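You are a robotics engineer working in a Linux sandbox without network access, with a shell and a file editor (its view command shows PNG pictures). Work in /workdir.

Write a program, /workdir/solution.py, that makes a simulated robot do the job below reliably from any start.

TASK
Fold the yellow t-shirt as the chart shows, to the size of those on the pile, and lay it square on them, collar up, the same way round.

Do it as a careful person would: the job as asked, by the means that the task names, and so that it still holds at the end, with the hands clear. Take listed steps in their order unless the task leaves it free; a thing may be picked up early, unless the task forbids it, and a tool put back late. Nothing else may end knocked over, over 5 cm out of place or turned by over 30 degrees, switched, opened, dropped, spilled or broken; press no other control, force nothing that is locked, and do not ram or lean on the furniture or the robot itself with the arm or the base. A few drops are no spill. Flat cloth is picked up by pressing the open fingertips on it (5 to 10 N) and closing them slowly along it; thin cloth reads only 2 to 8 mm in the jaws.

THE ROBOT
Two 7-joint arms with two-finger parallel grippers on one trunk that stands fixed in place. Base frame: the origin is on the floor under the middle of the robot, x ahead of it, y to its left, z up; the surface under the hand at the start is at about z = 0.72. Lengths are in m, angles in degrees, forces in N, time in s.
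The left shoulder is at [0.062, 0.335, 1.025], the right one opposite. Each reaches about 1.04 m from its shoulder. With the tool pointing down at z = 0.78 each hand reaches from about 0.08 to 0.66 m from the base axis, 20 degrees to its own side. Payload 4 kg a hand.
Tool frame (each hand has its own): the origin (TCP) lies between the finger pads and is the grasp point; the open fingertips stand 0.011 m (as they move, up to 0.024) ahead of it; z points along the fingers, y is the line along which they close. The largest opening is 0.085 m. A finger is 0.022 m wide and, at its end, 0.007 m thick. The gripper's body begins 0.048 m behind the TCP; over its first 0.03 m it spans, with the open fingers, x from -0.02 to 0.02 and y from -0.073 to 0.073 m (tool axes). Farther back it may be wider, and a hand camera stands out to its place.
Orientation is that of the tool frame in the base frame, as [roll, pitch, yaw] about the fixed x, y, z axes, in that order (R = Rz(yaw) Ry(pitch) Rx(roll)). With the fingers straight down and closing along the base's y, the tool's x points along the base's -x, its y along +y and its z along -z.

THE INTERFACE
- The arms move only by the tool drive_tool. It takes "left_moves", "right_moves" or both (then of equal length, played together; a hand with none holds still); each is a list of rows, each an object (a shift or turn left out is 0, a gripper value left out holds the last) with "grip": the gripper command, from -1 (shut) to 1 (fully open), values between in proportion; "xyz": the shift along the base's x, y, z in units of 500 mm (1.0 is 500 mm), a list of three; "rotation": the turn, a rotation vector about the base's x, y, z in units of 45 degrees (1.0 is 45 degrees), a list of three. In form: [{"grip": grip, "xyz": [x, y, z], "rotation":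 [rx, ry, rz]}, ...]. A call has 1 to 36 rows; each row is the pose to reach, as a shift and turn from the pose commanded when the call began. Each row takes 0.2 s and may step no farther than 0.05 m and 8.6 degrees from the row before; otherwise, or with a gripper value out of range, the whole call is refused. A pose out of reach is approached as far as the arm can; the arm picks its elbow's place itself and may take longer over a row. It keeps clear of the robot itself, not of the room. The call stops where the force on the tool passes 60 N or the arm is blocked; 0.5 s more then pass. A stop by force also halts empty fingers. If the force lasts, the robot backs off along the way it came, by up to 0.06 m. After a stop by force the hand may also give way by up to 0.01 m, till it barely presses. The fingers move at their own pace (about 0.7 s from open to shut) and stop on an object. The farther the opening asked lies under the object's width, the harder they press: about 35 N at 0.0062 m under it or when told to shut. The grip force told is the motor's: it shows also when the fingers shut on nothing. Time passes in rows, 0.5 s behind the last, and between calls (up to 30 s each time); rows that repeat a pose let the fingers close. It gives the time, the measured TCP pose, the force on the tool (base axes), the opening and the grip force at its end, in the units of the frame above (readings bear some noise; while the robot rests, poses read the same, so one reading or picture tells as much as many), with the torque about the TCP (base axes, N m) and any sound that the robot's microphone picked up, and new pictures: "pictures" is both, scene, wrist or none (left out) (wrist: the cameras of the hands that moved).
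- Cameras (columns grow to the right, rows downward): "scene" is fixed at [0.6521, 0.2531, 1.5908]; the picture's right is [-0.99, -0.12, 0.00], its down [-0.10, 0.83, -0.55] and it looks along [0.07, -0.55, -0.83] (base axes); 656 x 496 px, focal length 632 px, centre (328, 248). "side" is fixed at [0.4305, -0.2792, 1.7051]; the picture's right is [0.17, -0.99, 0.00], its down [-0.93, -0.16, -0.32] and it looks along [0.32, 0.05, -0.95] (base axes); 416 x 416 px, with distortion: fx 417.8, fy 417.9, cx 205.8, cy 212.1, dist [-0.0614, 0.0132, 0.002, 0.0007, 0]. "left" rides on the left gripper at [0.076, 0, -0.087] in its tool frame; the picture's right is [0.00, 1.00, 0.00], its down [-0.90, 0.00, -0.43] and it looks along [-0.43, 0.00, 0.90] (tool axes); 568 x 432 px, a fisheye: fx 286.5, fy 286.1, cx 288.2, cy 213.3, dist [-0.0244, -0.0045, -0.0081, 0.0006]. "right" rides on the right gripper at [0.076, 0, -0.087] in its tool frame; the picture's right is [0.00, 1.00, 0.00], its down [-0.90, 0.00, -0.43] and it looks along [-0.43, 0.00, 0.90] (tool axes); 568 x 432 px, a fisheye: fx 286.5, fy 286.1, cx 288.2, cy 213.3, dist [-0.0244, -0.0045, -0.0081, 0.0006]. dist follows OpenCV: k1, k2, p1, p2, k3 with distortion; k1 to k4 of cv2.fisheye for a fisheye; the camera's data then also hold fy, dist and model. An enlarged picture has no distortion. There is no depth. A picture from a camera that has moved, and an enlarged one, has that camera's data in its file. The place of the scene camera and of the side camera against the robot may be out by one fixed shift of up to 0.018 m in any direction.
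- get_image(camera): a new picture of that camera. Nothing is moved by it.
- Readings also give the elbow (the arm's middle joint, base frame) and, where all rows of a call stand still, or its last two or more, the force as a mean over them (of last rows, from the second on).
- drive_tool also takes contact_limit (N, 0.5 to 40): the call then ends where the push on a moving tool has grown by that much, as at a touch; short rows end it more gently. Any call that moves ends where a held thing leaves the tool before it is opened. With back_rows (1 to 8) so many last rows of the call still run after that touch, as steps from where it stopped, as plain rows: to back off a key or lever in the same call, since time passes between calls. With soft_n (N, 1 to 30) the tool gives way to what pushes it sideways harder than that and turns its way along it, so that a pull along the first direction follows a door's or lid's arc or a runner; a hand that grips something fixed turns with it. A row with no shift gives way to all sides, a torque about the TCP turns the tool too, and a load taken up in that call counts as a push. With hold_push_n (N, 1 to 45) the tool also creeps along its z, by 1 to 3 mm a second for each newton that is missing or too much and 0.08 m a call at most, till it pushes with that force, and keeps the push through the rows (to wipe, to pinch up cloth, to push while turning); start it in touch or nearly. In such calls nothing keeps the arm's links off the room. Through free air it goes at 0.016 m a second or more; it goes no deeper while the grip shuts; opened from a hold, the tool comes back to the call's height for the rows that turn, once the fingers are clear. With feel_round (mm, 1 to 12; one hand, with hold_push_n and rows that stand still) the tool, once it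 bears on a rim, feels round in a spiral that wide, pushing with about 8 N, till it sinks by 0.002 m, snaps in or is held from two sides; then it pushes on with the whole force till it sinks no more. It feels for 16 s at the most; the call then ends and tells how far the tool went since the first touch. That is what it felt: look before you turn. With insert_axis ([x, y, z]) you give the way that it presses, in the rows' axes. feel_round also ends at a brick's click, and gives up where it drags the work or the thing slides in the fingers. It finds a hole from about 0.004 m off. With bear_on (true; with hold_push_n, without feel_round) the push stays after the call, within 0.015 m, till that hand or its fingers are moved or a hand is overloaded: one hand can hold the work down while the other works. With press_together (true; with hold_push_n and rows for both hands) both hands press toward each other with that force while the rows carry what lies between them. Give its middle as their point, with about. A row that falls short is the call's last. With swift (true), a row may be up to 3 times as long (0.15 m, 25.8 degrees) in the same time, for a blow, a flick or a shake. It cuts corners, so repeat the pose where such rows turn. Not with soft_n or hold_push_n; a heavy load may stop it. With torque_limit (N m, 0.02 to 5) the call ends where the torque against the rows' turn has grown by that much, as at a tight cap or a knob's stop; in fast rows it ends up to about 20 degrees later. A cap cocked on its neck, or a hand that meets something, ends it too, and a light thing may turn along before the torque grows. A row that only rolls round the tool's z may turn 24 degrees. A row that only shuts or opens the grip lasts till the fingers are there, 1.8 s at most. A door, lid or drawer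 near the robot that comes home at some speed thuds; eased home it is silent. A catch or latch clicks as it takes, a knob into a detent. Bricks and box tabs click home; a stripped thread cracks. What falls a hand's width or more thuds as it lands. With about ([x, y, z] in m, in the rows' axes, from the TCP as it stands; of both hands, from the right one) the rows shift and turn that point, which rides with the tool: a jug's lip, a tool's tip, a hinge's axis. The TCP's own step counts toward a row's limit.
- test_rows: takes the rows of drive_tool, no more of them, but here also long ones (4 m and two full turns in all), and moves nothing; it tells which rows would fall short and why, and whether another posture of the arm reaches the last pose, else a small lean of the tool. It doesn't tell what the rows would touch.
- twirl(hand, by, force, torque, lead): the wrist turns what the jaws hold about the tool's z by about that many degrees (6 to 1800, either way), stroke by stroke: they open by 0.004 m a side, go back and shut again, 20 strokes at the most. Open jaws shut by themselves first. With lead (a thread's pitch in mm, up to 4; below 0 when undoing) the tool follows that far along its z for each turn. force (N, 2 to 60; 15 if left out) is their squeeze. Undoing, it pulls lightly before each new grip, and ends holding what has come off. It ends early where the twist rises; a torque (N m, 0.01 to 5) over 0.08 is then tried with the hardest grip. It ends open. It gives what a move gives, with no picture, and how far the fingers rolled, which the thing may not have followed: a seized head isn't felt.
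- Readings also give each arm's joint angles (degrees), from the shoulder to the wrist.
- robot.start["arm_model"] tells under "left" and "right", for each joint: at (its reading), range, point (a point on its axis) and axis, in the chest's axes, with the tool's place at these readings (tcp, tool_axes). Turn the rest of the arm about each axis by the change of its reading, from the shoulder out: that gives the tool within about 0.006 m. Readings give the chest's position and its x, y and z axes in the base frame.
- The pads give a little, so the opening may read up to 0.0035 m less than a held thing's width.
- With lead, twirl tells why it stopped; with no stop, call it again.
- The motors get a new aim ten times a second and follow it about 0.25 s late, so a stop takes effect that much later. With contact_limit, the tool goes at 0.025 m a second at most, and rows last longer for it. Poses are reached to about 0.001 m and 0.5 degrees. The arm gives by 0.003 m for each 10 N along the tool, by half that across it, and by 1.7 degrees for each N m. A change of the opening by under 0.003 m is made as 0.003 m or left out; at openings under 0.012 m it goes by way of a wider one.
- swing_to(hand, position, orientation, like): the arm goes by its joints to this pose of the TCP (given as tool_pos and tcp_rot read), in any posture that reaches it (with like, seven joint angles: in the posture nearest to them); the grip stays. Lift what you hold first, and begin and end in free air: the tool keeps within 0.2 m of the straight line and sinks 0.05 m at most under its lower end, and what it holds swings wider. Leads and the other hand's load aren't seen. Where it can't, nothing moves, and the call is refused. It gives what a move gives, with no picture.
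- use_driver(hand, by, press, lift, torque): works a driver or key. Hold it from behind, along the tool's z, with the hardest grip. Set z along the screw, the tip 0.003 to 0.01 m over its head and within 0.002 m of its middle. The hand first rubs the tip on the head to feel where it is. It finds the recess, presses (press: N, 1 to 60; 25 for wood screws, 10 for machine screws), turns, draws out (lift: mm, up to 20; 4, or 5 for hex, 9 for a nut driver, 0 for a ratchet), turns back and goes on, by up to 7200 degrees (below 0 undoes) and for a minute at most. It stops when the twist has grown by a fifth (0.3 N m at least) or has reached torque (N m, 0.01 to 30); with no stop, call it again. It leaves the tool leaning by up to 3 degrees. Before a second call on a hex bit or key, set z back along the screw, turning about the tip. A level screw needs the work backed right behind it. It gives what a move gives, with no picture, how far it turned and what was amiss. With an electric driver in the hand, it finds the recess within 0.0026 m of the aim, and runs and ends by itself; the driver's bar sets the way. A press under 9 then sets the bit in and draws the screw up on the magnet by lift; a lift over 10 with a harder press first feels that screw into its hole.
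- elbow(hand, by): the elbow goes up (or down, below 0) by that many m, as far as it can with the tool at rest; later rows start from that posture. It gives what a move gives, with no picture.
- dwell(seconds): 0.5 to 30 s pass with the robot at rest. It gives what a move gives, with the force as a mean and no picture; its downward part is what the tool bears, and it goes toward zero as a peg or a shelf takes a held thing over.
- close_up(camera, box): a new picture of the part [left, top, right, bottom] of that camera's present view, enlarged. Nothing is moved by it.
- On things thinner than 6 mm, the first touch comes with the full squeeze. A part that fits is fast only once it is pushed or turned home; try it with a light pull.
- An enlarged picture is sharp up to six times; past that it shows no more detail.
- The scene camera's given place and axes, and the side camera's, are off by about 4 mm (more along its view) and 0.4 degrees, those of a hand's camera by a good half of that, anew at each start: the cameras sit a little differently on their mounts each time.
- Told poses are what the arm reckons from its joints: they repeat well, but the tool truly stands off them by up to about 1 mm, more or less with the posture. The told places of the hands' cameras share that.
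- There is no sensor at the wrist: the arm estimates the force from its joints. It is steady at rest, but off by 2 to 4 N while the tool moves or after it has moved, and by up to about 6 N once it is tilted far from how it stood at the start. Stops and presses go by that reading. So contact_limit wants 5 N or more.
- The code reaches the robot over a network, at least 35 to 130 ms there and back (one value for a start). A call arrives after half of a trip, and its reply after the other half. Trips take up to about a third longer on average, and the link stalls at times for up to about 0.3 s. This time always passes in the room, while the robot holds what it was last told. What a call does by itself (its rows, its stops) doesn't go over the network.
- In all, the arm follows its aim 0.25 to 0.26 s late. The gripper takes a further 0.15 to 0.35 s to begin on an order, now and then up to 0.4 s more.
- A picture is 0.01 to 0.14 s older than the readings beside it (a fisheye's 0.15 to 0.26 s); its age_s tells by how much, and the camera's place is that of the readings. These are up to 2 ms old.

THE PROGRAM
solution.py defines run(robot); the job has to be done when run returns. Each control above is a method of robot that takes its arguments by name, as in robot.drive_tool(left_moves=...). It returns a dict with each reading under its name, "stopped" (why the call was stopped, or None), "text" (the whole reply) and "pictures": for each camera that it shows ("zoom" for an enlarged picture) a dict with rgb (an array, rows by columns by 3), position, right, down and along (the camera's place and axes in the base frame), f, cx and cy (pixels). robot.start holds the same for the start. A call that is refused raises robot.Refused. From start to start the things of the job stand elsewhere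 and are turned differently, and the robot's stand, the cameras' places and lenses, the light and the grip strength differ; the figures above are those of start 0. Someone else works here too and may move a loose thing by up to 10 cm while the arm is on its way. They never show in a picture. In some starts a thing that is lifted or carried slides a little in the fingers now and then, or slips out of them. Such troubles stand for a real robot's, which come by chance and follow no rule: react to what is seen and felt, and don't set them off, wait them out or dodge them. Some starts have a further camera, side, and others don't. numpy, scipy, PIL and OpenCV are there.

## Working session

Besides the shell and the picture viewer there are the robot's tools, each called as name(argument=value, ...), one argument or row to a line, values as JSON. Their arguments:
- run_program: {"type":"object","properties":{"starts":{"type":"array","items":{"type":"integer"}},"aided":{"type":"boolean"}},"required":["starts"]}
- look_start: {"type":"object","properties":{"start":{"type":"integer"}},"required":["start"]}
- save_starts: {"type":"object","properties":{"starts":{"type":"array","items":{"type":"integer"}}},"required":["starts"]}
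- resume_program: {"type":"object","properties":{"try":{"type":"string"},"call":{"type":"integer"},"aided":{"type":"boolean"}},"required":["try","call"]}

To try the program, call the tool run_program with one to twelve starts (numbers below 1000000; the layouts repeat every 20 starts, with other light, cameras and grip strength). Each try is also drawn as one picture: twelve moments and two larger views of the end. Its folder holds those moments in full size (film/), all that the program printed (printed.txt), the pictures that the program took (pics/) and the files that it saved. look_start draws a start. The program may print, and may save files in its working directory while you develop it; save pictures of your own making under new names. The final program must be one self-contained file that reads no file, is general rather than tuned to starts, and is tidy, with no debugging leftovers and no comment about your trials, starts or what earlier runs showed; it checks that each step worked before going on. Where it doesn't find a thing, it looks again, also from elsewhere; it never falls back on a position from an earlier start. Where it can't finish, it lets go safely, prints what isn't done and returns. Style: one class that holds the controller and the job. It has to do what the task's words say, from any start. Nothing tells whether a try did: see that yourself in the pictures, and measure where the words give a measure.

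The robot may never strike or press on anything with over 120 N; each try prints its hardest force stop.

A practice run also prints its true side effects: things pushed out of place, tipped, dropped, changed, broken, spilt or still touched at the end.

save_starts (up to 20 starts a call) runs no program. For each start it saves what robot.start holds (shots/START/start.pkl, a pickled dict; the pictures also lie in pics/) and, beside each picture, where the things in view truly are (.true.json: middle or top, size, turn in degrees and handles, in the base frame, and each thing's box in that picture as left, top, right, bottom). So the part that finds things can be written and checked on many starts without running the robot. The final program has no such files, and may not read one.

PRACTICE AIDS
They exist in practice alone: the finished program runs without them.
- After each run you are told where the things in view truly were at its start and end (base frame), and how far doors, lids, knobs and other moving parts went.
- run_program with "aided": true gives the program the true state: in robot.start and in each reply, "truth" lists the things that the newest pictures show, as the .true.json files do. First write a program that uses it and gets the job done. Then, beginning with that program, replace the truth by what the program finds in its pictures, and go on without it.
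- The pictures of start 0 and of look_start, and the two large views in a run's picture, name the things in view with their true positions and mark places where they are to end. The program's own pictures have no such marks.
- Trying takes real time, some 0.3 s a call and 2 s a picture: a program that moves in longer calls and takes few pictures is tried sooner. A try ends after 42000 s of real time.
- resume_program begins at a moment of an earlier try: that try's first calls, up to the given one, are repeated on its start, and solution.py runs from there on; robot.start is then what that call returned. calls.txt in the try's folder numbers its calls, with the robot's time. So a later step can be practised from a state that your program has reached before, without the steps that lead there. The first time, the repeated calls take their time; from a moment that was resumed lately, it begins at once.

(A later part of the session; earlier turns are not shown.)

View /tmp/a.png

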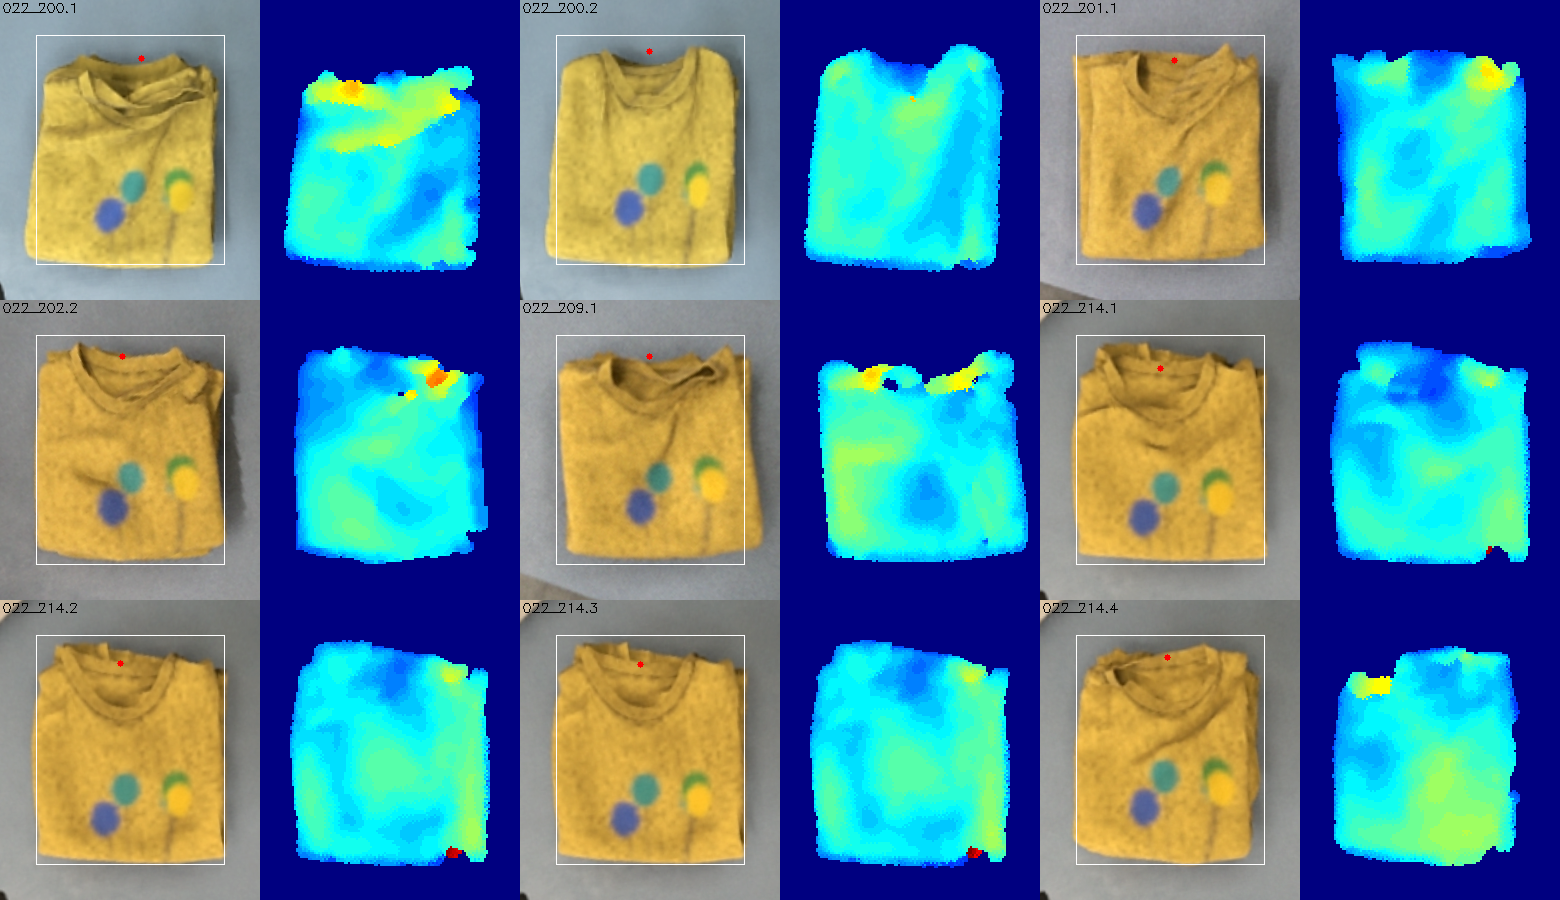

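```bash
cd /workdir; wc -l src/*.py; cat src/00_head.py src/10_vision.py
```

```text
  241 src/00_head.py
  360 src/10_vision.py
  147 src/20_motion.py
   78 src/30_survey.py
  292 src/40_spread.py
  343 src/50_fold.py
   26 src/60_job.py
 1487 total
"""Spread a crumpled t-shirt, fold it as the chart shows and lay it on the pile."""
import itertools
import math
from collections import namedtuple

import cv2
import numpy as np
from scipy import ndimage, optimize
from scipy.spatial.transform import Rotation

TABLE_Z = 0.72
HANDS = ("left", "right")
SIDE = {"left": 1, "right": -1}
OTHER = {"left": "right", "right": "left"}
SHOULDER = {"left": np.array([0.06, 0.33, 1.025]), "right": np.array([0.06, -0.33, 1.025])}
UPPER_ARM, FOREARM, WRIST_TO_TIP = 0.4208, 0.3143, 0.3333
CAMERA_ON_TOOL = np.array([0.076, 0.0, -0.087])
CAMERA_TILT = 25.4
WIDE = 0.085
PRESS = 0.0007
UP = np.array([0.0, 0.0, 1.0])

PILE_SIZE = (0.229, 0.189)
PILE_HEIGHT = 0.041
# The left half of a folded shirt's outline, as (toward the collar, to the left) from its middle.
FOLDED = np.array([(-0.115, 0), (-0.111, 0.083), (0.089, 0.093), (0.098, 0.065), (0.111, 0.048), (0.099, 0)])
SHIRT_LENGTH = 0.447
SHIRT_HALF = 0.155
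SLEEVE_TIP = (0.338, 0.26)
HEAP_AREA = 0.04
HANG_HEIGHT = 0.48
CREASE = 0.092
# How far from the middle the hands aim each side's crease, at the hem and at the sleeve; and the hem's from the collar.
SIDE_CREASES = {-1: (0.091, 0.101), 1: (0.085, 0.089)}
HEM_CREASE = 0.252
CLAMP_INSET = 0.033
TAUTEN = 0.004
# How far the packet veers, in degrees, as it is drawn onto the pile.
VEER = -3
MOST_LAYS = 14
MOST_FOLDINGS = 6
# After so many seconds, no new folding is begun.
PATIENCE = 1300
# The left half of the flat shirt's body, as (from the hem, from the middle): hem, armpit, shoulder, collar.
BODY = np.array([(0, 0), (0, SHIRT_HALF), (0.262, SHIRT_HALF), (0.398, 0.13), (0.432, 0.055), (SHIRT_LENGTH, 0.045), (0.436, 0)])
SHIRT = np.vstack([BODY[:3], [(0.25, 0.22), SLEEVE_TIP], BODY[3:]])
PRINT_AT = (0.305, 0.02)
# The outline round the neck: distances from its middle, and how far ahead the cloth reaches there.
NECKLINE = ((0, 0.025, 0.046, 0.08), (0, 0.0025, 0.009, -0.007))

# A hand's pose: the point between its fingertips; the heading of its camera when it stands upright; its slant
# (where the fingers point, as a level vector in degrees); its opening; the longest step of a row on the way there.
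Pose = namedtuple("Pose", "tip facing slant width step", defaults=(0.045,))
SLANTS = np.array([(x, y) for x in range(-99, 100, 3) for y in range(-99, 100, 3) if x * x + y * y <= 100 ** 2], float)

# The table seen from straight above, as masks on a grid whose cell [i, j] lies at origin + res * (i, j).
View = namedtuple("View", "origin res seen table cloth ink")
# The shirt in such a view: its mask, the places of the mask's cells, its area and the place of its print, if that shows.
Sight = namedtuple("Sight", "view mask points area ink")
# A folded shirt: the rectangle that it fills, and the places (ahead, left) of its cells in that rectangle's frame.
Box = namedtuple("Box", "frame length width points")

# The pile with the shirt on it: the sight of the whole; the places of the shirt's cells in the pile's frame, and their
# heights over the shirt's mean level; and the place of its neck, if that shows.
Stack = namedtuple("Stack", "whole points heights neck")

# A way of spreading the shirt by two corners: how far in from their tips they are pinched and how far the inner finger
# draws; how far the hands turn toward each other, and part as they let go; half their greatest distance; where in the
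# lane the near end comes to lie; whether the hands lay the shirt away from the robot; and how far they first swing it out.
Style = namedtuple("Style", "inset draw toe_in splay widest near away swing")
BY_HEAP = Style(0.018, 0.020, 20, 0, 0.20, 0.05, False, 0)
BY_CORNERS = Style(0.013, 0.016, 20, 0, 0.21, 0.02, False, 0)
BY_TOP = Style(0.013, 0.016, 20, 0, 0.21, -0.10, True, 0)
BY_HEM = Style(0.016, 0.012, 0, 40, 0.17, 0.032, False, 0.144)

# Ways of letting go, as rows of (way onward, rise, opening): one strokes the cloth's edge down, one lets it drop.
STROKE = ((0.002, 0, 0.028), (0.004, 0, 0.028), (0.006, 0, 0.028), (0.02, 0.001, 0.028), (0.04, 0.004, 0.028), (0.045, 0.04, 0.028))
DROP = ((0.002, 0, 0.02), (0.004, 0, 0.02), (0.007, 0, 0.02), (0.016, 0.002, 0.036), (0.024, 0.008, 0.05), (0.028, 0.045, 0.05))
LONG_STROKE = ((0.002, 0, 0.028), (0.004, 0.002, 0.028), (0.007, 0.004, 0.028), (0.024, 0.005, 0.028), (0.042, 0.005, 0.028), (0.06, 0.005, 0.028), (0.064, 0.05, 0.028))


class Setback(Exception):
    """A step did not work; the shirt has to be looked at afresh."""


class Miss(Setback):
    """The fingers closed without the cloth, which still lies much as it did."""


class OutOfReach(Setback):
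    """No pose was found for a step, so nothing has moved."""


def first_possible(plan, choices):
    """The plan for the first of these choices that is within reach."""
    for choice in choices[:-1]:
        try:
            return plan(choice)
        except OutOfReach:
            continue
    return plan(choices[-1])


def unit(v):
    v = np.asarray(v, float)
    return v / np.linalg.norm(v)


def along(angle):
    return np.array([math.cos(math.radians(angle)), math.sin(math.radians(angle))])


def angle_of(v):
    return math.degrees(math.atan2(v[1], v[0]))


def wrap(angle):
    return (angle + 180) % 360 - 180


def left_of(v):
    return np.array([-v[1], v[0]])


def place(frame, s, t=0.0):
    """The point s ahead and t to the left in a frame (x, y, heading)."""
    ahead = along(frame[2])
    return np.asarray(frame[:2]) + np.multiply.outer(s, ahead) + np.multiply.outer(t, left_of(ahead))


def local(frame, points):
    """Points as (ahead, left) in a frame."""
    ahead = along(frame[2])
    return (np.asarray(points) - frame[:2]) @ np.column_stack([ahead, left_of(ahead)])


def above(xy, height):
    return np.array([xy[0], xy[1], TABLE_Z + height])


def rotation_of(pose):
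    slant = Rotation.from_rotvec([pose.slant[1], -pose.slant[0], 0], degrees=True)
    return slant * Rotation.from_euler("ZX", [pose.facing, 180], degrees=True)


def finger_lead(width):
    """How far the fingertips stand ahead of the TCP at this opening."""
    return float(np.interp(width, [0, 0.02, 0.04, 0.06, WIDE], [0.0239, 0.0237, 0.0225, 0.0188, 0.011]))


def tcp_of(pose):
    return pose.tip - rotation_of(pose).apply(UP) * finger_lead(pose.width)


def shifted(pose, by, **changes):
    return pose._replace(tip=pose.tip + by, **changes)


def blend(a, b, f):
    return Pose(*(start + (end - start) * f for start, end in zip(a, b)))


def height_of(pose):
    """How high the fingers' lowest corner is."""
    return pose.tip[2] - TABLE_Z - np.abs(rotation_of(pose).as_matrix()[2, :2]) @ [0.011, pose.width / 2 + 0.007]


def resting(pose, xy, height, **changes):
    """The pose with the middle of the fingers over xy and their lowest corner this high."""
    pose = pose._replace(tip=above(xy, 0), **changes)
    return shifted(pose, UP * (height - height_of(pose)))


def bearing(hand, point):
    return angle_of(np.asarray(point)[:2] - SHOULDER[hand][:2])


def distance(hand, points):
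    return np.linalg.norm(np.asarray(points)[..., :2] - SHOULDER[hand][:2], axis=-1)


def arm_axis(hand, tip, slants):
    """For each slant, points along the arm with its elbow up, the wrist's distance from the shoulder, and the points' radii."""
    tilt = np.radians(np.linalg.norm(slants, axis=-1, keepdims=True))
    fingers = np.hstack([np.radians(slants) * np.sinc(tilt / math.pi), -np.cos(tilt)])
    wrist = tip - fingers * WRIST_TO_TIP
    span = np.linalg.norm(wrist - SHOULDER[hand], axis=1, keepdims=True)
    ahead = (wrist - SHOULDER[hand]) / span
    upward = UP - ahead * ahead[:, 2:]
    cosine = np.clip((UPPER_ARM ** 2 + span ** 2 - FOREARM ** 2) / (2 * UPPER_ARM * span), -1, 1)
    elbow = SHOULDER[hand] + UPPER_ARM * (cosine * ahead + np.sqrt(1 - cosine ** 2) * upward / np.linalg.norm(upward, axis=1, keepdims=True))
    points = [SHOULDER[hand] + (elbow - SHOULDER[hand]) * f for f in (0, 0.6, 0.8)]
    points += [elbow + (wrist - elbow) * f for f in (0, 0.25, 0.5, 0.75)]
    points += [tip - fingers * back for back in (WRIST_TO_TIP, 0.26, 0.19, 0.12, 0.06)]
    return np.stack(points, 1), span[:, 0], np.array([0.06] * 10 + [0.072, 0.04])


def strain(hand, tip, slants, other=None):
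    """For each slant, how much the arm minds it at this point, beside the other hand's pose; infinite where it can't."""
    points, span, radii = arm_axis(hand, tip, slants)
    cost = np.where((span > 0.3) & (span < 0.726), 600 * np.maximum(span - 0.69, 0) + 300 * np.maximum(0.38 - span, 0), np.inf)
    if other:
        apart = np.linalg.norm(points[:, :, None] - arm_axis(OTHER[hand], other.tip, other.slant[None])[0][0], axis=-1)
        gap = (apart - radii - radii[:, None]).min((1, 2))
        cost += np.where(gap > 0, 800 * np.maximum(0.035 - gap, 0), np.inf)
    return cost


def reach(hand, xy, height, facing, slant, most=66, step=0.045, other=None):
    """A shut hand's pose over xy within the arm's reach, with a slant as near to this one as can be."""
    slants = SLANTS[np.linalg.norm(SLANTS, axis=1) <= most]
    cost = strain(hand, above(xy, height + 0.008), slants, other) + np.linalg.norm(slants - slant, axis=1)
    if np.isinf(cost.min()):
        raise OutOfReach(f"the {hand} hand does not reach {np.round(xy, 2)}")
    return resting(Pose(None, facing, slants[np.argmin(cost)], 0.0, step), xy, height)


def far_first(spots):
    """The hands, beginning with the one that has to stretch more."""
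    return sorted(spots, key=lambda hand: -distance(hand, spots[hand]))


def reach_together(wishes, most=66, step=0.045):
    """Poses for the hands' wishes (xy, height, facing, slant); the nearer hand makes way for the farther one."""
    poses = {}
    for hand in far_first({hand: wish[0] for hand, wish in wishes.items()}):
        poses[hand] = reach(hand, *wishes[hand], most, step, poses.get(OTHER[hand]))
    return poses


def gripper_points(pose):
    """Points on the outside of a gripper with its camera."""
    back = np.arange(0, 0.15, 0.012)
    half = np.interp(back, [0, 0.04, 0.065, 0.10, 0.15], [pose.width / 2 + 0.007, pose.width / 2 + 0.025, 0.072, 0.072, 0.045])
    thick = np.interp(back, [0.05, 0.07, 0.10, 0.12], [0.012, 0.022, 0.022, 0.045])
    points = [np.column_stack([x * thick, y * half, -back]) for x in (-1, 1) for y in (-1, -0.5, 0, 0.5, 1)]
    return pose.tip + rotation_of(pose).apply(np.vstack([*points, [(0.10, y, -0.10) for y in (-0.03, 0, 0.03)]]))


def gap_between(a, b):
    return np.linalg.norm(gripper_points(a)[:, None] - gripper_points(b), axis=-1).min()


# ---- pictures ----

def project(picture, points):
    """Where points fall in a hand's picture (column, row), and whether they show there clear of the fingers."""
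    offset = points - picture["position"]
    x, y, z = (offset @ picture[axis] for axis in ("right", "down", "along"))
    if picture.get("model") == "fisheye":
        radius = np.hypot(x, y) + 1e-9
        theta = np.arctan2(radius, z)
        scale = theta * np.polyval([*picture["dist"][::-1], 1], theta ** 2) / radius
        shown = theta < 0.95
    else:
        scale = 1 / np.maximum(z, 0.01)
        shown = z > 0.01
    column = picture["f"] * x * scale + picture["cx"]
    row = picture.get("fy", picture["f"]) * y * scale + picture["cy"]
    rows, columns = picture["rgb"].shape[:2]
    shown &= (column > 1) & (column < columns - 2) & (row > 1) & (row < rows - 2)
    if picture.get("fingers_shut"):
        shown &= y < 0.125 * z + 0.7 * np.maximum(np.abs(x) - 0.2 * z, 0)
    else:
        shown &= (y < 0.125 * z) | ((np.abs(x) < 0.30 * z) & (y < 0.38 * z))
    return column, row, shown


def top_view(picture, centre, half, res, height=0.002):
    """Sort what a picture shows on the plane at this height into table, yellow cloth and the blue of a print."""
    origin = np.asarray(centre, float) - half
    steps = np.arange(round(2 * half / res) + 1) * res
    x, y = np.meshgrid(origin[0] + steps, origin[1] + steps, indexing="ij")
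    column, row, seen = project(picture, np.dstack([x, y, np.full_like(x, TABLE_Z + height)]))
    rgb = cv2.GaussianBlur(picture["rgb"].astype(np.float32), (0, 0), 0.9)
    rgb = cv2.remap(rgb, column.astype(np.float32), row.astype(np.float32), cv2.INTER_LINEAR)
    if not seen.any():
        return View(origin, res, seen, seen, seen, seen)
    blueness = np.log((rgb[..., 2] + 4) / (rgb[..., 0] + 4))
    light = rgb[..., 0] / np.percentile(rgb[..., 0][seen], 70)
    bluest = np.sort(blueness[seen & (light > 0.45)])
    level = bluest[max(len(bluest) // 2, len(bluest) - round(0.08 / res ** 2))]
    return View(origin, res, seen, seen & (np.abs(blueness - level) < 0.10) & (light > 0.3),
                seen & (blueness < level - 0.58), seen & (blueness > level + 0.22))


def shade_of(picture):
    return np.log(cv2.GaussianBlur(picture["rgb"].astype(np.float32).sum(2), (0, 0), 0.7) + 10)


def laid_out(image, picture, places, height):
    """What an image, taken as this picture was, shows at these places on the plane at this height."""
    points = np.dstack([places, np.full(places.shape[:2], TABLE_Z + height)])
    return cv2.remap(image, *np.float32(project(picture, points)[:2]), cv2.INTER_LINEAR)


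def relief(pictures, view):
    """The height of the cloth at each cell of a view: that at which the pictures' grain agrees best, where it does agree."""
    def blurred(image, sigma):
        return cv2.GaussianBlur(image, (0, 0), sigma)

    def on_cloth(picture, flat, height):
        camera = picture["position"]
        behind = camera[:2] + (places - camera[:2]) / (1 - height / (camera[2] - TABLE_Z))
        return sample(flat, flat.cloth | ~flat.seen, behind) > 0.5

    places = cells_of(view, np.ones_like(view.seen)).reshape(*view.seen.shape, 2)
    flats = [top_view(picture, places.mean((0, 1)), 0.3, view.res, 0) for picture in pictures]
    flats = [flat._replace(cloth=morph(ndimage.binary_fill_holes(flat.cloth | flat.ink), cv2.MORPH_DILATE, 1)) for flat in flats]
    grains = [shade - blurred(shade, 4) for shade in map(shade_of, pictures)]
    heights = np.arange(0.02, 0.13, 0.002)
    agreement = []
    for height in heights:
        seen = [laid_out(grain, picture, places, height) for picture, grain in zip(pictures, grains)]
        seen = [grain / np.sqrt(blurred(grain ** 2, 2) + 1e-5) for grain in seen]
        inside = np.all([on_cloth(picture, flat, height) for picture, flat in zip(pictures, flats)], 0)
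        agreement.append(inside * blurred(np.mean([a * b for a, b in itertools.combinations(seen, 2)], 0), 2.8))
    return ndimage.median_filter(np.where(np.max(agreement, 0) > 0.25, heights[np.argmax(agreement, 0)], 0.0), 3)


def find_neck(pictures, frame, height):
    """Where in a folded shirt's frame the back of its neck lies, going by the dark seam of its collar; None if that does not show."""
    steps = np.arange(-160, 160) * 0.001
    places = place(frame, *np.meshgrid(steps, steps, indexing="ij"))
    shade = np.mean([laid_out(shade_of(picture), picture, places, height) for picture in pictures], 0)
    bends = [1000 * ndimage.gaussian_filter(shade, 1.7, order) for order in ((2, 0), (1, 1), (0, 2))]
    arc = np.radians(np.linspace(-85, 85, 41))
    best = (0.72, None)
    for half, depth, pointed, turn in itertools.product((48, 53, 58), (50, 57, 64), (0.2, 0.7), (-12, 0, 12)):
        seam = place((0, 0, turn), depth * (1 - np.cos(arc) + pointed * np.cos(arc) * (1 - np.cos(arc))) - 59, half * np.sin(arc))
        score = 0
        for (i, j), (a, b) in zip(np.round(seam).astype(int), map(unit, np.gradient(seam, axis=0))):
            window = np.s_[205 + i:295 + i, 100 + j:220 + j]
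            score += np.tanh(b * b * bends[0][window] - 2 * a * b * bends[1][window] + a * a * bends[2][window]) / len(arc)
        if score.max() > best[0]:
            best = (score.max(), steps[np.add(np.unravel_index(score.argmax(), score.shape), (205, 100))])
    return best[1]


def stack_in(pictures, pile):
    """The pile and what lies on it. The cameras' error in height is taken out by going from the shirt's own level."""
    view = top_view(pictures[-1], pile[:2], 0.2, 0.002, PILE_HEIGHT + 0.01)
    whole, heights = sight_of(view, view.cloth | view.ink), relief(pictures, view)
    raised = whole.mask & (heights > PILE_HEIGHT + 0.011)
    if raised.sum() < 1500:
        return Stack(whole, np.zeros((0, 2)), np.zeros(0), None)
    level = np.median(heights[raised])
    shirt = ndimage.binary_fill_holes(largest(morph(whole.mask & (heights > level - 0.018), cv2.MORPH_OPEN, 3)))
    return Stack(whole, local(pile, cells_of(view, shirt)), heights[shirt] - level, find_neck(pictures, pile, level - 0.004))


def disc(radius):
    size = 2 * max(1, round(radius)) + 1
    return cv2.getStructuringElement(cv2.MORPH_ELLIPSE, (size, size))


def morph(mask, operation, radius):
    return cv2.morphologyEx(mask.astype(np.uint8), operation, disc(radius)) > 0


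def cells_of(view, mask):
    return view.origin + view.res * np.argwhere(mask)


def sample(view, image, points):
    index = np.moveaxis((np.asarray(points) - view.origin) / view.res, -1, 0)
    return ndimage.map_coordinates(image.astype(np.float32), index.reshape(2, -1), order=1).reshape(index.shape[1:])


def distances_from(view, mask):
    """How far each cell lies outside a mask; below 0 inside it."""
    return (ndimage.distance_transform_edt(~mask) - ndimage.distance_transform_edt(mask)) * view.res


def hull_mask(view, points):
    corners = cv2.convexHull(np.round(16 * (points - view.origin) / view.res).astype(np.int32)[:, ::-1].copy())
    return cv2.fillConvexPoly(np.zeros(view.seen.shape, np.uint8), corners, 1, shift=4) > 0


def largest(mask):
    labels, count = ndimage.label(mask)
    return labels == 1 + np.argmax(np.bincount(labels.ravel())[1:]) if count else mask


def rectangle(frame, length, width):
    return place(frame, np.array([1, 1, -1, -1]) * length / 2, np.array([1, -1, -1, 1]) * width / 2)


def best_frame(cost, guess):
    simplex = guess + np.vstack([np.zeros(3), np.diag([0.01, 0.01, 5])])
    return optimize.minimize(cost, guess, method="Nelder-Mead", options={"initial_simplex": simplex, "xatol": 1e-3, "fatol": 1e-4}).x


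def outline(half, spacing=0.008):
    """Points along the outline that has this left half, and the outward direction at each."""
    corners = np.vstack([half, half[-2::-1] * (1, -1)])
    points, normals = [], []
    for a, b in zip(corners, corners[1:]):
        count = math.ceil(np.linalg.norm(b - a) / spacing)
        points += [a + (b - a) * (k + 0.5) / count for k in range(count)]
        normals += [left_of(unit(b - a))] * count
    return np.array(points), np.array(normals)


def find_pile(picture, centre, half, res):
    """The frame (middle, heading of the collar) of the printed thing that has a folded shirt's outline, and its fit."""
    view = top_view(picture, centre, half, res, PILE_HEIGHT - 0.011)
    solid = ndimage.binary_fill_holes(view.cloth | view.ink)
    blurred = cv2.GaussianBlur(solid.astype(np.float32), (0, 0), 0.005 / res)
    points, normals = outline(FOLDED)
    camera = picture["position"]

    def fit(frame):
        edge, outward = place(frame, *points.T), place((0, 0, frame[2]), *normals.T)
        foot = (camera[:2] - edge) * 0.02 / (camera[2] - TABLE_Z)
        edge += foot * ((foot * outward).sum(1) > 0)[:, None]
        return np.mean(sample(view, blurred, edge - 0.007 * outward) - sample(view, blurred, edge + 0.007 * outward))

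    best = (None, 0.0)
    prints, count = ndimage.label(morph(view.ink & morph(solid, cv2.MORPH_ERODE, 0.02 / res), cv2.MORPH_DILATE, 0.012 / res))
    for label in range(1, count + 1):
        spot = cells_of(view, prints == label).mean(0)
        guess = max((np.append(place((*spot, heading), s, t), heading) for heading in range(-180, 180, 10)
                     for s in (0.048, 0.063) for t in (-0.02, -0.005)), key=fit)
        frame = best_frame(lambda frame: -fit(frame), guess)
        if fit(frame) > best[1]:
            best = (frame, fit(frame))
    return best


def pile_mask(view, picture, pile):
    """The cells of a view of the table that the pile covers or hides."""
    corners = rectangle(pile, PILE_SIZE[0] + 0.02, PILE_SIZE[1] + 0.02)
    camera = picture["position"]
    spread = (camera[2] - TABLE_Z) / (camera[2] - TABLE_Z - PILE_HEIGHT)
    return hull_mask(view, np.vstack([corners, camera[:2] + (corners - camera[:2]) * spread]))


def front_edge(view, top, beside):
    """The table's edge toward the robot, as a frame on it that heads into the table."""
    points = cells_of(view, top & morph(beside, cv2.MORPH_DILATE, 1.5))
    points = points[np.linalg.norm(points, axis=1) < 0.9]
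    best = np.zeros(len(points), bool)
    for heading in np.arange(-80, 80, 0.5):
        depth = points @ along(heading)
        counts, bins = np.histogram(depth, np.arange(0.0, 0.8, 0.008))
        near = np.abs(depth - bins[np.argmax(counts)] - 0.004) < 0.008
        if near.sum() > best.sum():
            best = near
    if best.sum() * view.res < 0.3:
        return None
    middle = points[best].mean(0)
    normal = np.linalg.svd(points[best] - middle, full_matrices=False)[2][1]
    return np.append(middle, angle_of(normal * np.sign(normal @ middle)))


def plan_lane(view, room, edge, pile, shirt):
    """Where to spread the shirt: the frame of its hem at which both hands have the most reach and room to spare."""
    hems = np.stack(np.meshgrid(np.arange(0.3, 0.8, 0.005), np.arange(-0.7, 0.7, 0.005)), -1).reshape(-1, 2)
    hems = hems[np.abs(local(edge, hems)[:, 0] - 0.07) < 0.12]
    beside = (*pile[:2], edge[2])
    hems = hems[local(beside, hems)[:, 1] * np.sign(local(beside, shirt)[1]) > 0.2]
    s, t = (grid.ravel() for grid in np.meshgrid(np.linspace(0, SHIRT_LENGTH, 12), np.linspace(-1, 1, 7)))
    body, sleeves = (t * np.interp(s, [0.0, 0.18, 0.34, SHIRT_LENGTH], half) for half in ([0.175, 0.175, 0.165, 0.06], [0.175, 0.2, 0.24, 0.1]))
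    best = (-np.inf, None)
    for heading in range(-44, 41, 4):
        def at(s, t):
            return hems + place((0, 0, heading), s, t)

        def clearance(t):
            return sample(view, room, hems[:, None] + place((0, 0, heading), s, t)).min(1)

        lay = [1.045 - distance(hand, at(SHIRT_LENGTH - 0.03, SIDE[hand] * 0.135)) for hand in HANDS]
        pick = [0.98 - distance(hand, at(0.31, SIDE[hand] * 0.135)) for hand in HANDS]
        fold = [1.0 - np.min([np.maximum(distance(hand, at(0.02, side * 0.14)), distance(OTHER[hand], at(0.335, side * 0.215)))
                               for hand in HANDS], 0) for side in (1, -1)]
        inside = [local(edge, at(0, side * SHIRT_HALF))[:, 0] - 0.005 for side in (1, -1)]
        spare = clearance(sleeves) + 0.01
        clear = [2 * clearance(body), np.maximum(spare, 0.5 * spare)]
        margins = np.array([np.min(margin, 0) for margin in (lay, pick, fold, inside, clear)])
        askew = np.radians(np.abs(np.degrees(np.arctan2(*at(0.2, 0).T[::-1])) - heading))
        score = np.minimum(margins.min(0), 0.025) + 4 * np.minimum(margins.min(0), 0.005) - 0.03 * askew ** 2
        score += 0.2 * np.minimum(margins, [[0.06], [0.1], [0.1], [0.04], [0.06]]).sum(0)
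        if score.max() > best[0]:
            best = (score.max(), np.append(hems[np.argmax(score)], heading))
    return best[1]


def sight_of(view, cloth):
    """The largest piece of this cloth."""
    mask = ndimage.binary_fill_holes(largest(morph(cloth, cv2.MORPH_OPEN, 2)))
    ink = cells_of(view, largest(view.ink & morph(mask, cv2.MORPH_ERODE, 2)))
    return Sight(view, mask, cells_of(view, mask), mask.sum() * view.res ** 2, ink.mean(0) if len(ink) * view.res ** 2 > 2e-4 else None)


def widest_pair(points):
    """The two points of an outline that lie farthest apart."""
    hull = cv2.convexHull(points.astype(np.float32))[:, 0].astype(float)
    i, j = np.unravel_index(np.argmax(np.linalg.norm(hull[:, None] - hull, axis=2)), (len(hull),) * 2)
    return hull[i], hull[j]


def corner_at(points, tip):
    """A corner of the cloth: its tip, and the heading in which it sticks out."""
    return tip, angle_of(tip - points[np.linalg.norm(points - tip, axis=1) < 0.04].mean(0))


def corner_toward(points, heading):
    return corner_at(points, points[np.argmax(points @ along(heading))])


def outermost(points, s, side):
    """How far to this side points (s, t) reach at this station."""
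    near = np.abs(points[:, 0] - s) < 0.006
    return (side * points[near, 1]).max() if near.any() else 0.0


def end_of(points, t, end):
    """How far ahead (end 1) or back (end -1) points (s, t) reach on this line."""
    return end * outermost(points[:, ::-1], t, end)


def match_shirt(sight):
    """The frame of the flat shirt whose outline best follows the cloth's, if only in part, and the length over which it does."""
    res, half, middle = 0.005, 66, 0.22
    shrink = sight.view.res / res
    small = cv2.GaussianBlur(cv2.resize(sight.mask.astype(np.float32), None, fx=shrink, fy=shrink, interpolation=cv2.INTER_AREA), (0, 0), 0.8)
    places = sight.view.origin + (np.moveaxis(np.indices(small.shape), 0, -1) + 0.5) * res - sight.view.res / 2
    points, normals = outline(SHIRT - (middle, 0), res)
    best = (None, -np.inf)
    for heading in range(-180, 180, 4):
        def cells(points):
            return np.round(place((0, 0, heading), *points.T) / res + half).astype(np.int32)

        kernel = cv2.fillPoly(np.zeros((2 * half + 1,) * 2, np.float32), [cells(points)[:, ::-1].copy()], 5 * res ** 2)
        for inside in (1, -1):
            np.add.at(kernel, tuple(cells(points - inside * 0.008 * normals).T), inside * res)
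        score = cv2.filter2D(small, -1, kernel, borderType=cv2.BORDER_CONSTANT) - 5 * sight.area
        if sight.ink is not None:
            print_at = places + place((0, 0, heading), PRINT_AT[0] - middle, PRINT_AT[1])
            score -= 5 * np.maximum(np.linalg.norm(print_at - sight.ink, axis=2) - 0.03, 0)
        cell = np.unravel_index(score.argmax(), score.shape)
        if score[cell] > best[1]:
            best = (np.append(place((*places[cell], heading), -middle), heading), score[cell])
    return best


def fit_shirt(sight, heading):
    """The frame (middle of the hem, heading of the collar) of a shirt that lies spread, and its outline's error."""
    outside = distances_from(sight.view, sight.mask)
    across = np.linspace(-0.12, 0.12, 17)
    s = np.concatenate([np.tile(np.linspace(0.05, 0.22, 9), 2), np.interp(np.abs(across), BODY[:2:-1, 1], BODY[:2:-1, 0])])
    t = np.concatenate([np.repeat([SHIRT_HALF, -SHIRT_HALF], 9), across])

    def offsets(frame):
        return sample(sight.view, outside, place(frame, s, t))

    def cost(frame):
        return np.log1p((offsets(frame) / 0.006) ** 2).mean()

    guesses = []
    for turned in heading + np.arange(-40, 41, 5):
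        frame = (*sight.points.mean(0), turned)
        guesses.append(np.append(place(frame, local(frame, sight.points)[:, 0].max() - SHIRT_LENGTH), turned))
    frame = best_frame(cost, min(guesses, key=cost))
    return frame, math.sqrt(np.mean(offsets(frame) ** 2))


def through_neck(sight, frame):
    """A spread shirt's frame, turned about the hem to head for the neck, which lies between the two tips of the collar."""
    across = np.arange(-0.11, 0.11, 0.001)
    top = 0.001 * sample(sight.view, sight.mask, place(frame, *np.meshgrid(np.arange(0.35, 0.48, 0.001), across))).sum(1)

    def misfit(t):
        near = np.abs(across - t) < 0.08
        rest = top[near] - np.interp(np.abs(across[near] - t), *NECKLINE)
        return np.std(rest - np.polyval(np.polyfit(across[near], rest, 1), across[near]))

    return frame + (0, 0, math.degrees(0.85 * min(np.linspace(-0.03, 0.03, 31), key=misfit) / SHIRT_LENGTH))


def sleeve_allowance(s, t):
    """How much farther out to aim the crease of a sleeve that ends at (s, t): one held at the shoulder draws the crease in,
    and one that is tucked under needs a narrower crease to stay within the fold."""
    return np.clip(0.3 * (s - 0.352), -0.005, 0.006) - np.clip(0.6 * (0.178 - t), 0, 0.01)


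def fit_box(points, heading):
    """The rectangle that best fits a folded thing lying about this way."""
    def extent(turned):
        return np.percentile(local((0, 0, turned), points), [2, 98], axis=0)

    heading = min(heading + np.arange(-40, 40.5, 0.5), key=lambda turned: np.prod(np.diff(extent(turned), axis=0)))
    low, high = extent(heading)
    frame = np.append(place((0, 0, heading), *(low + high) / 2), heading)
    return Box(frame, *(high - low) / 0.96, local(frame, points))


def overhang(box):
    """How far a box's points stand out over it: behind it, to its right, ahead of it and to its left."""
    return np.concatenate([-box.points.min(0), box.points.max(0)]) - np.tile([box.length, box.width], 2) / 2
```

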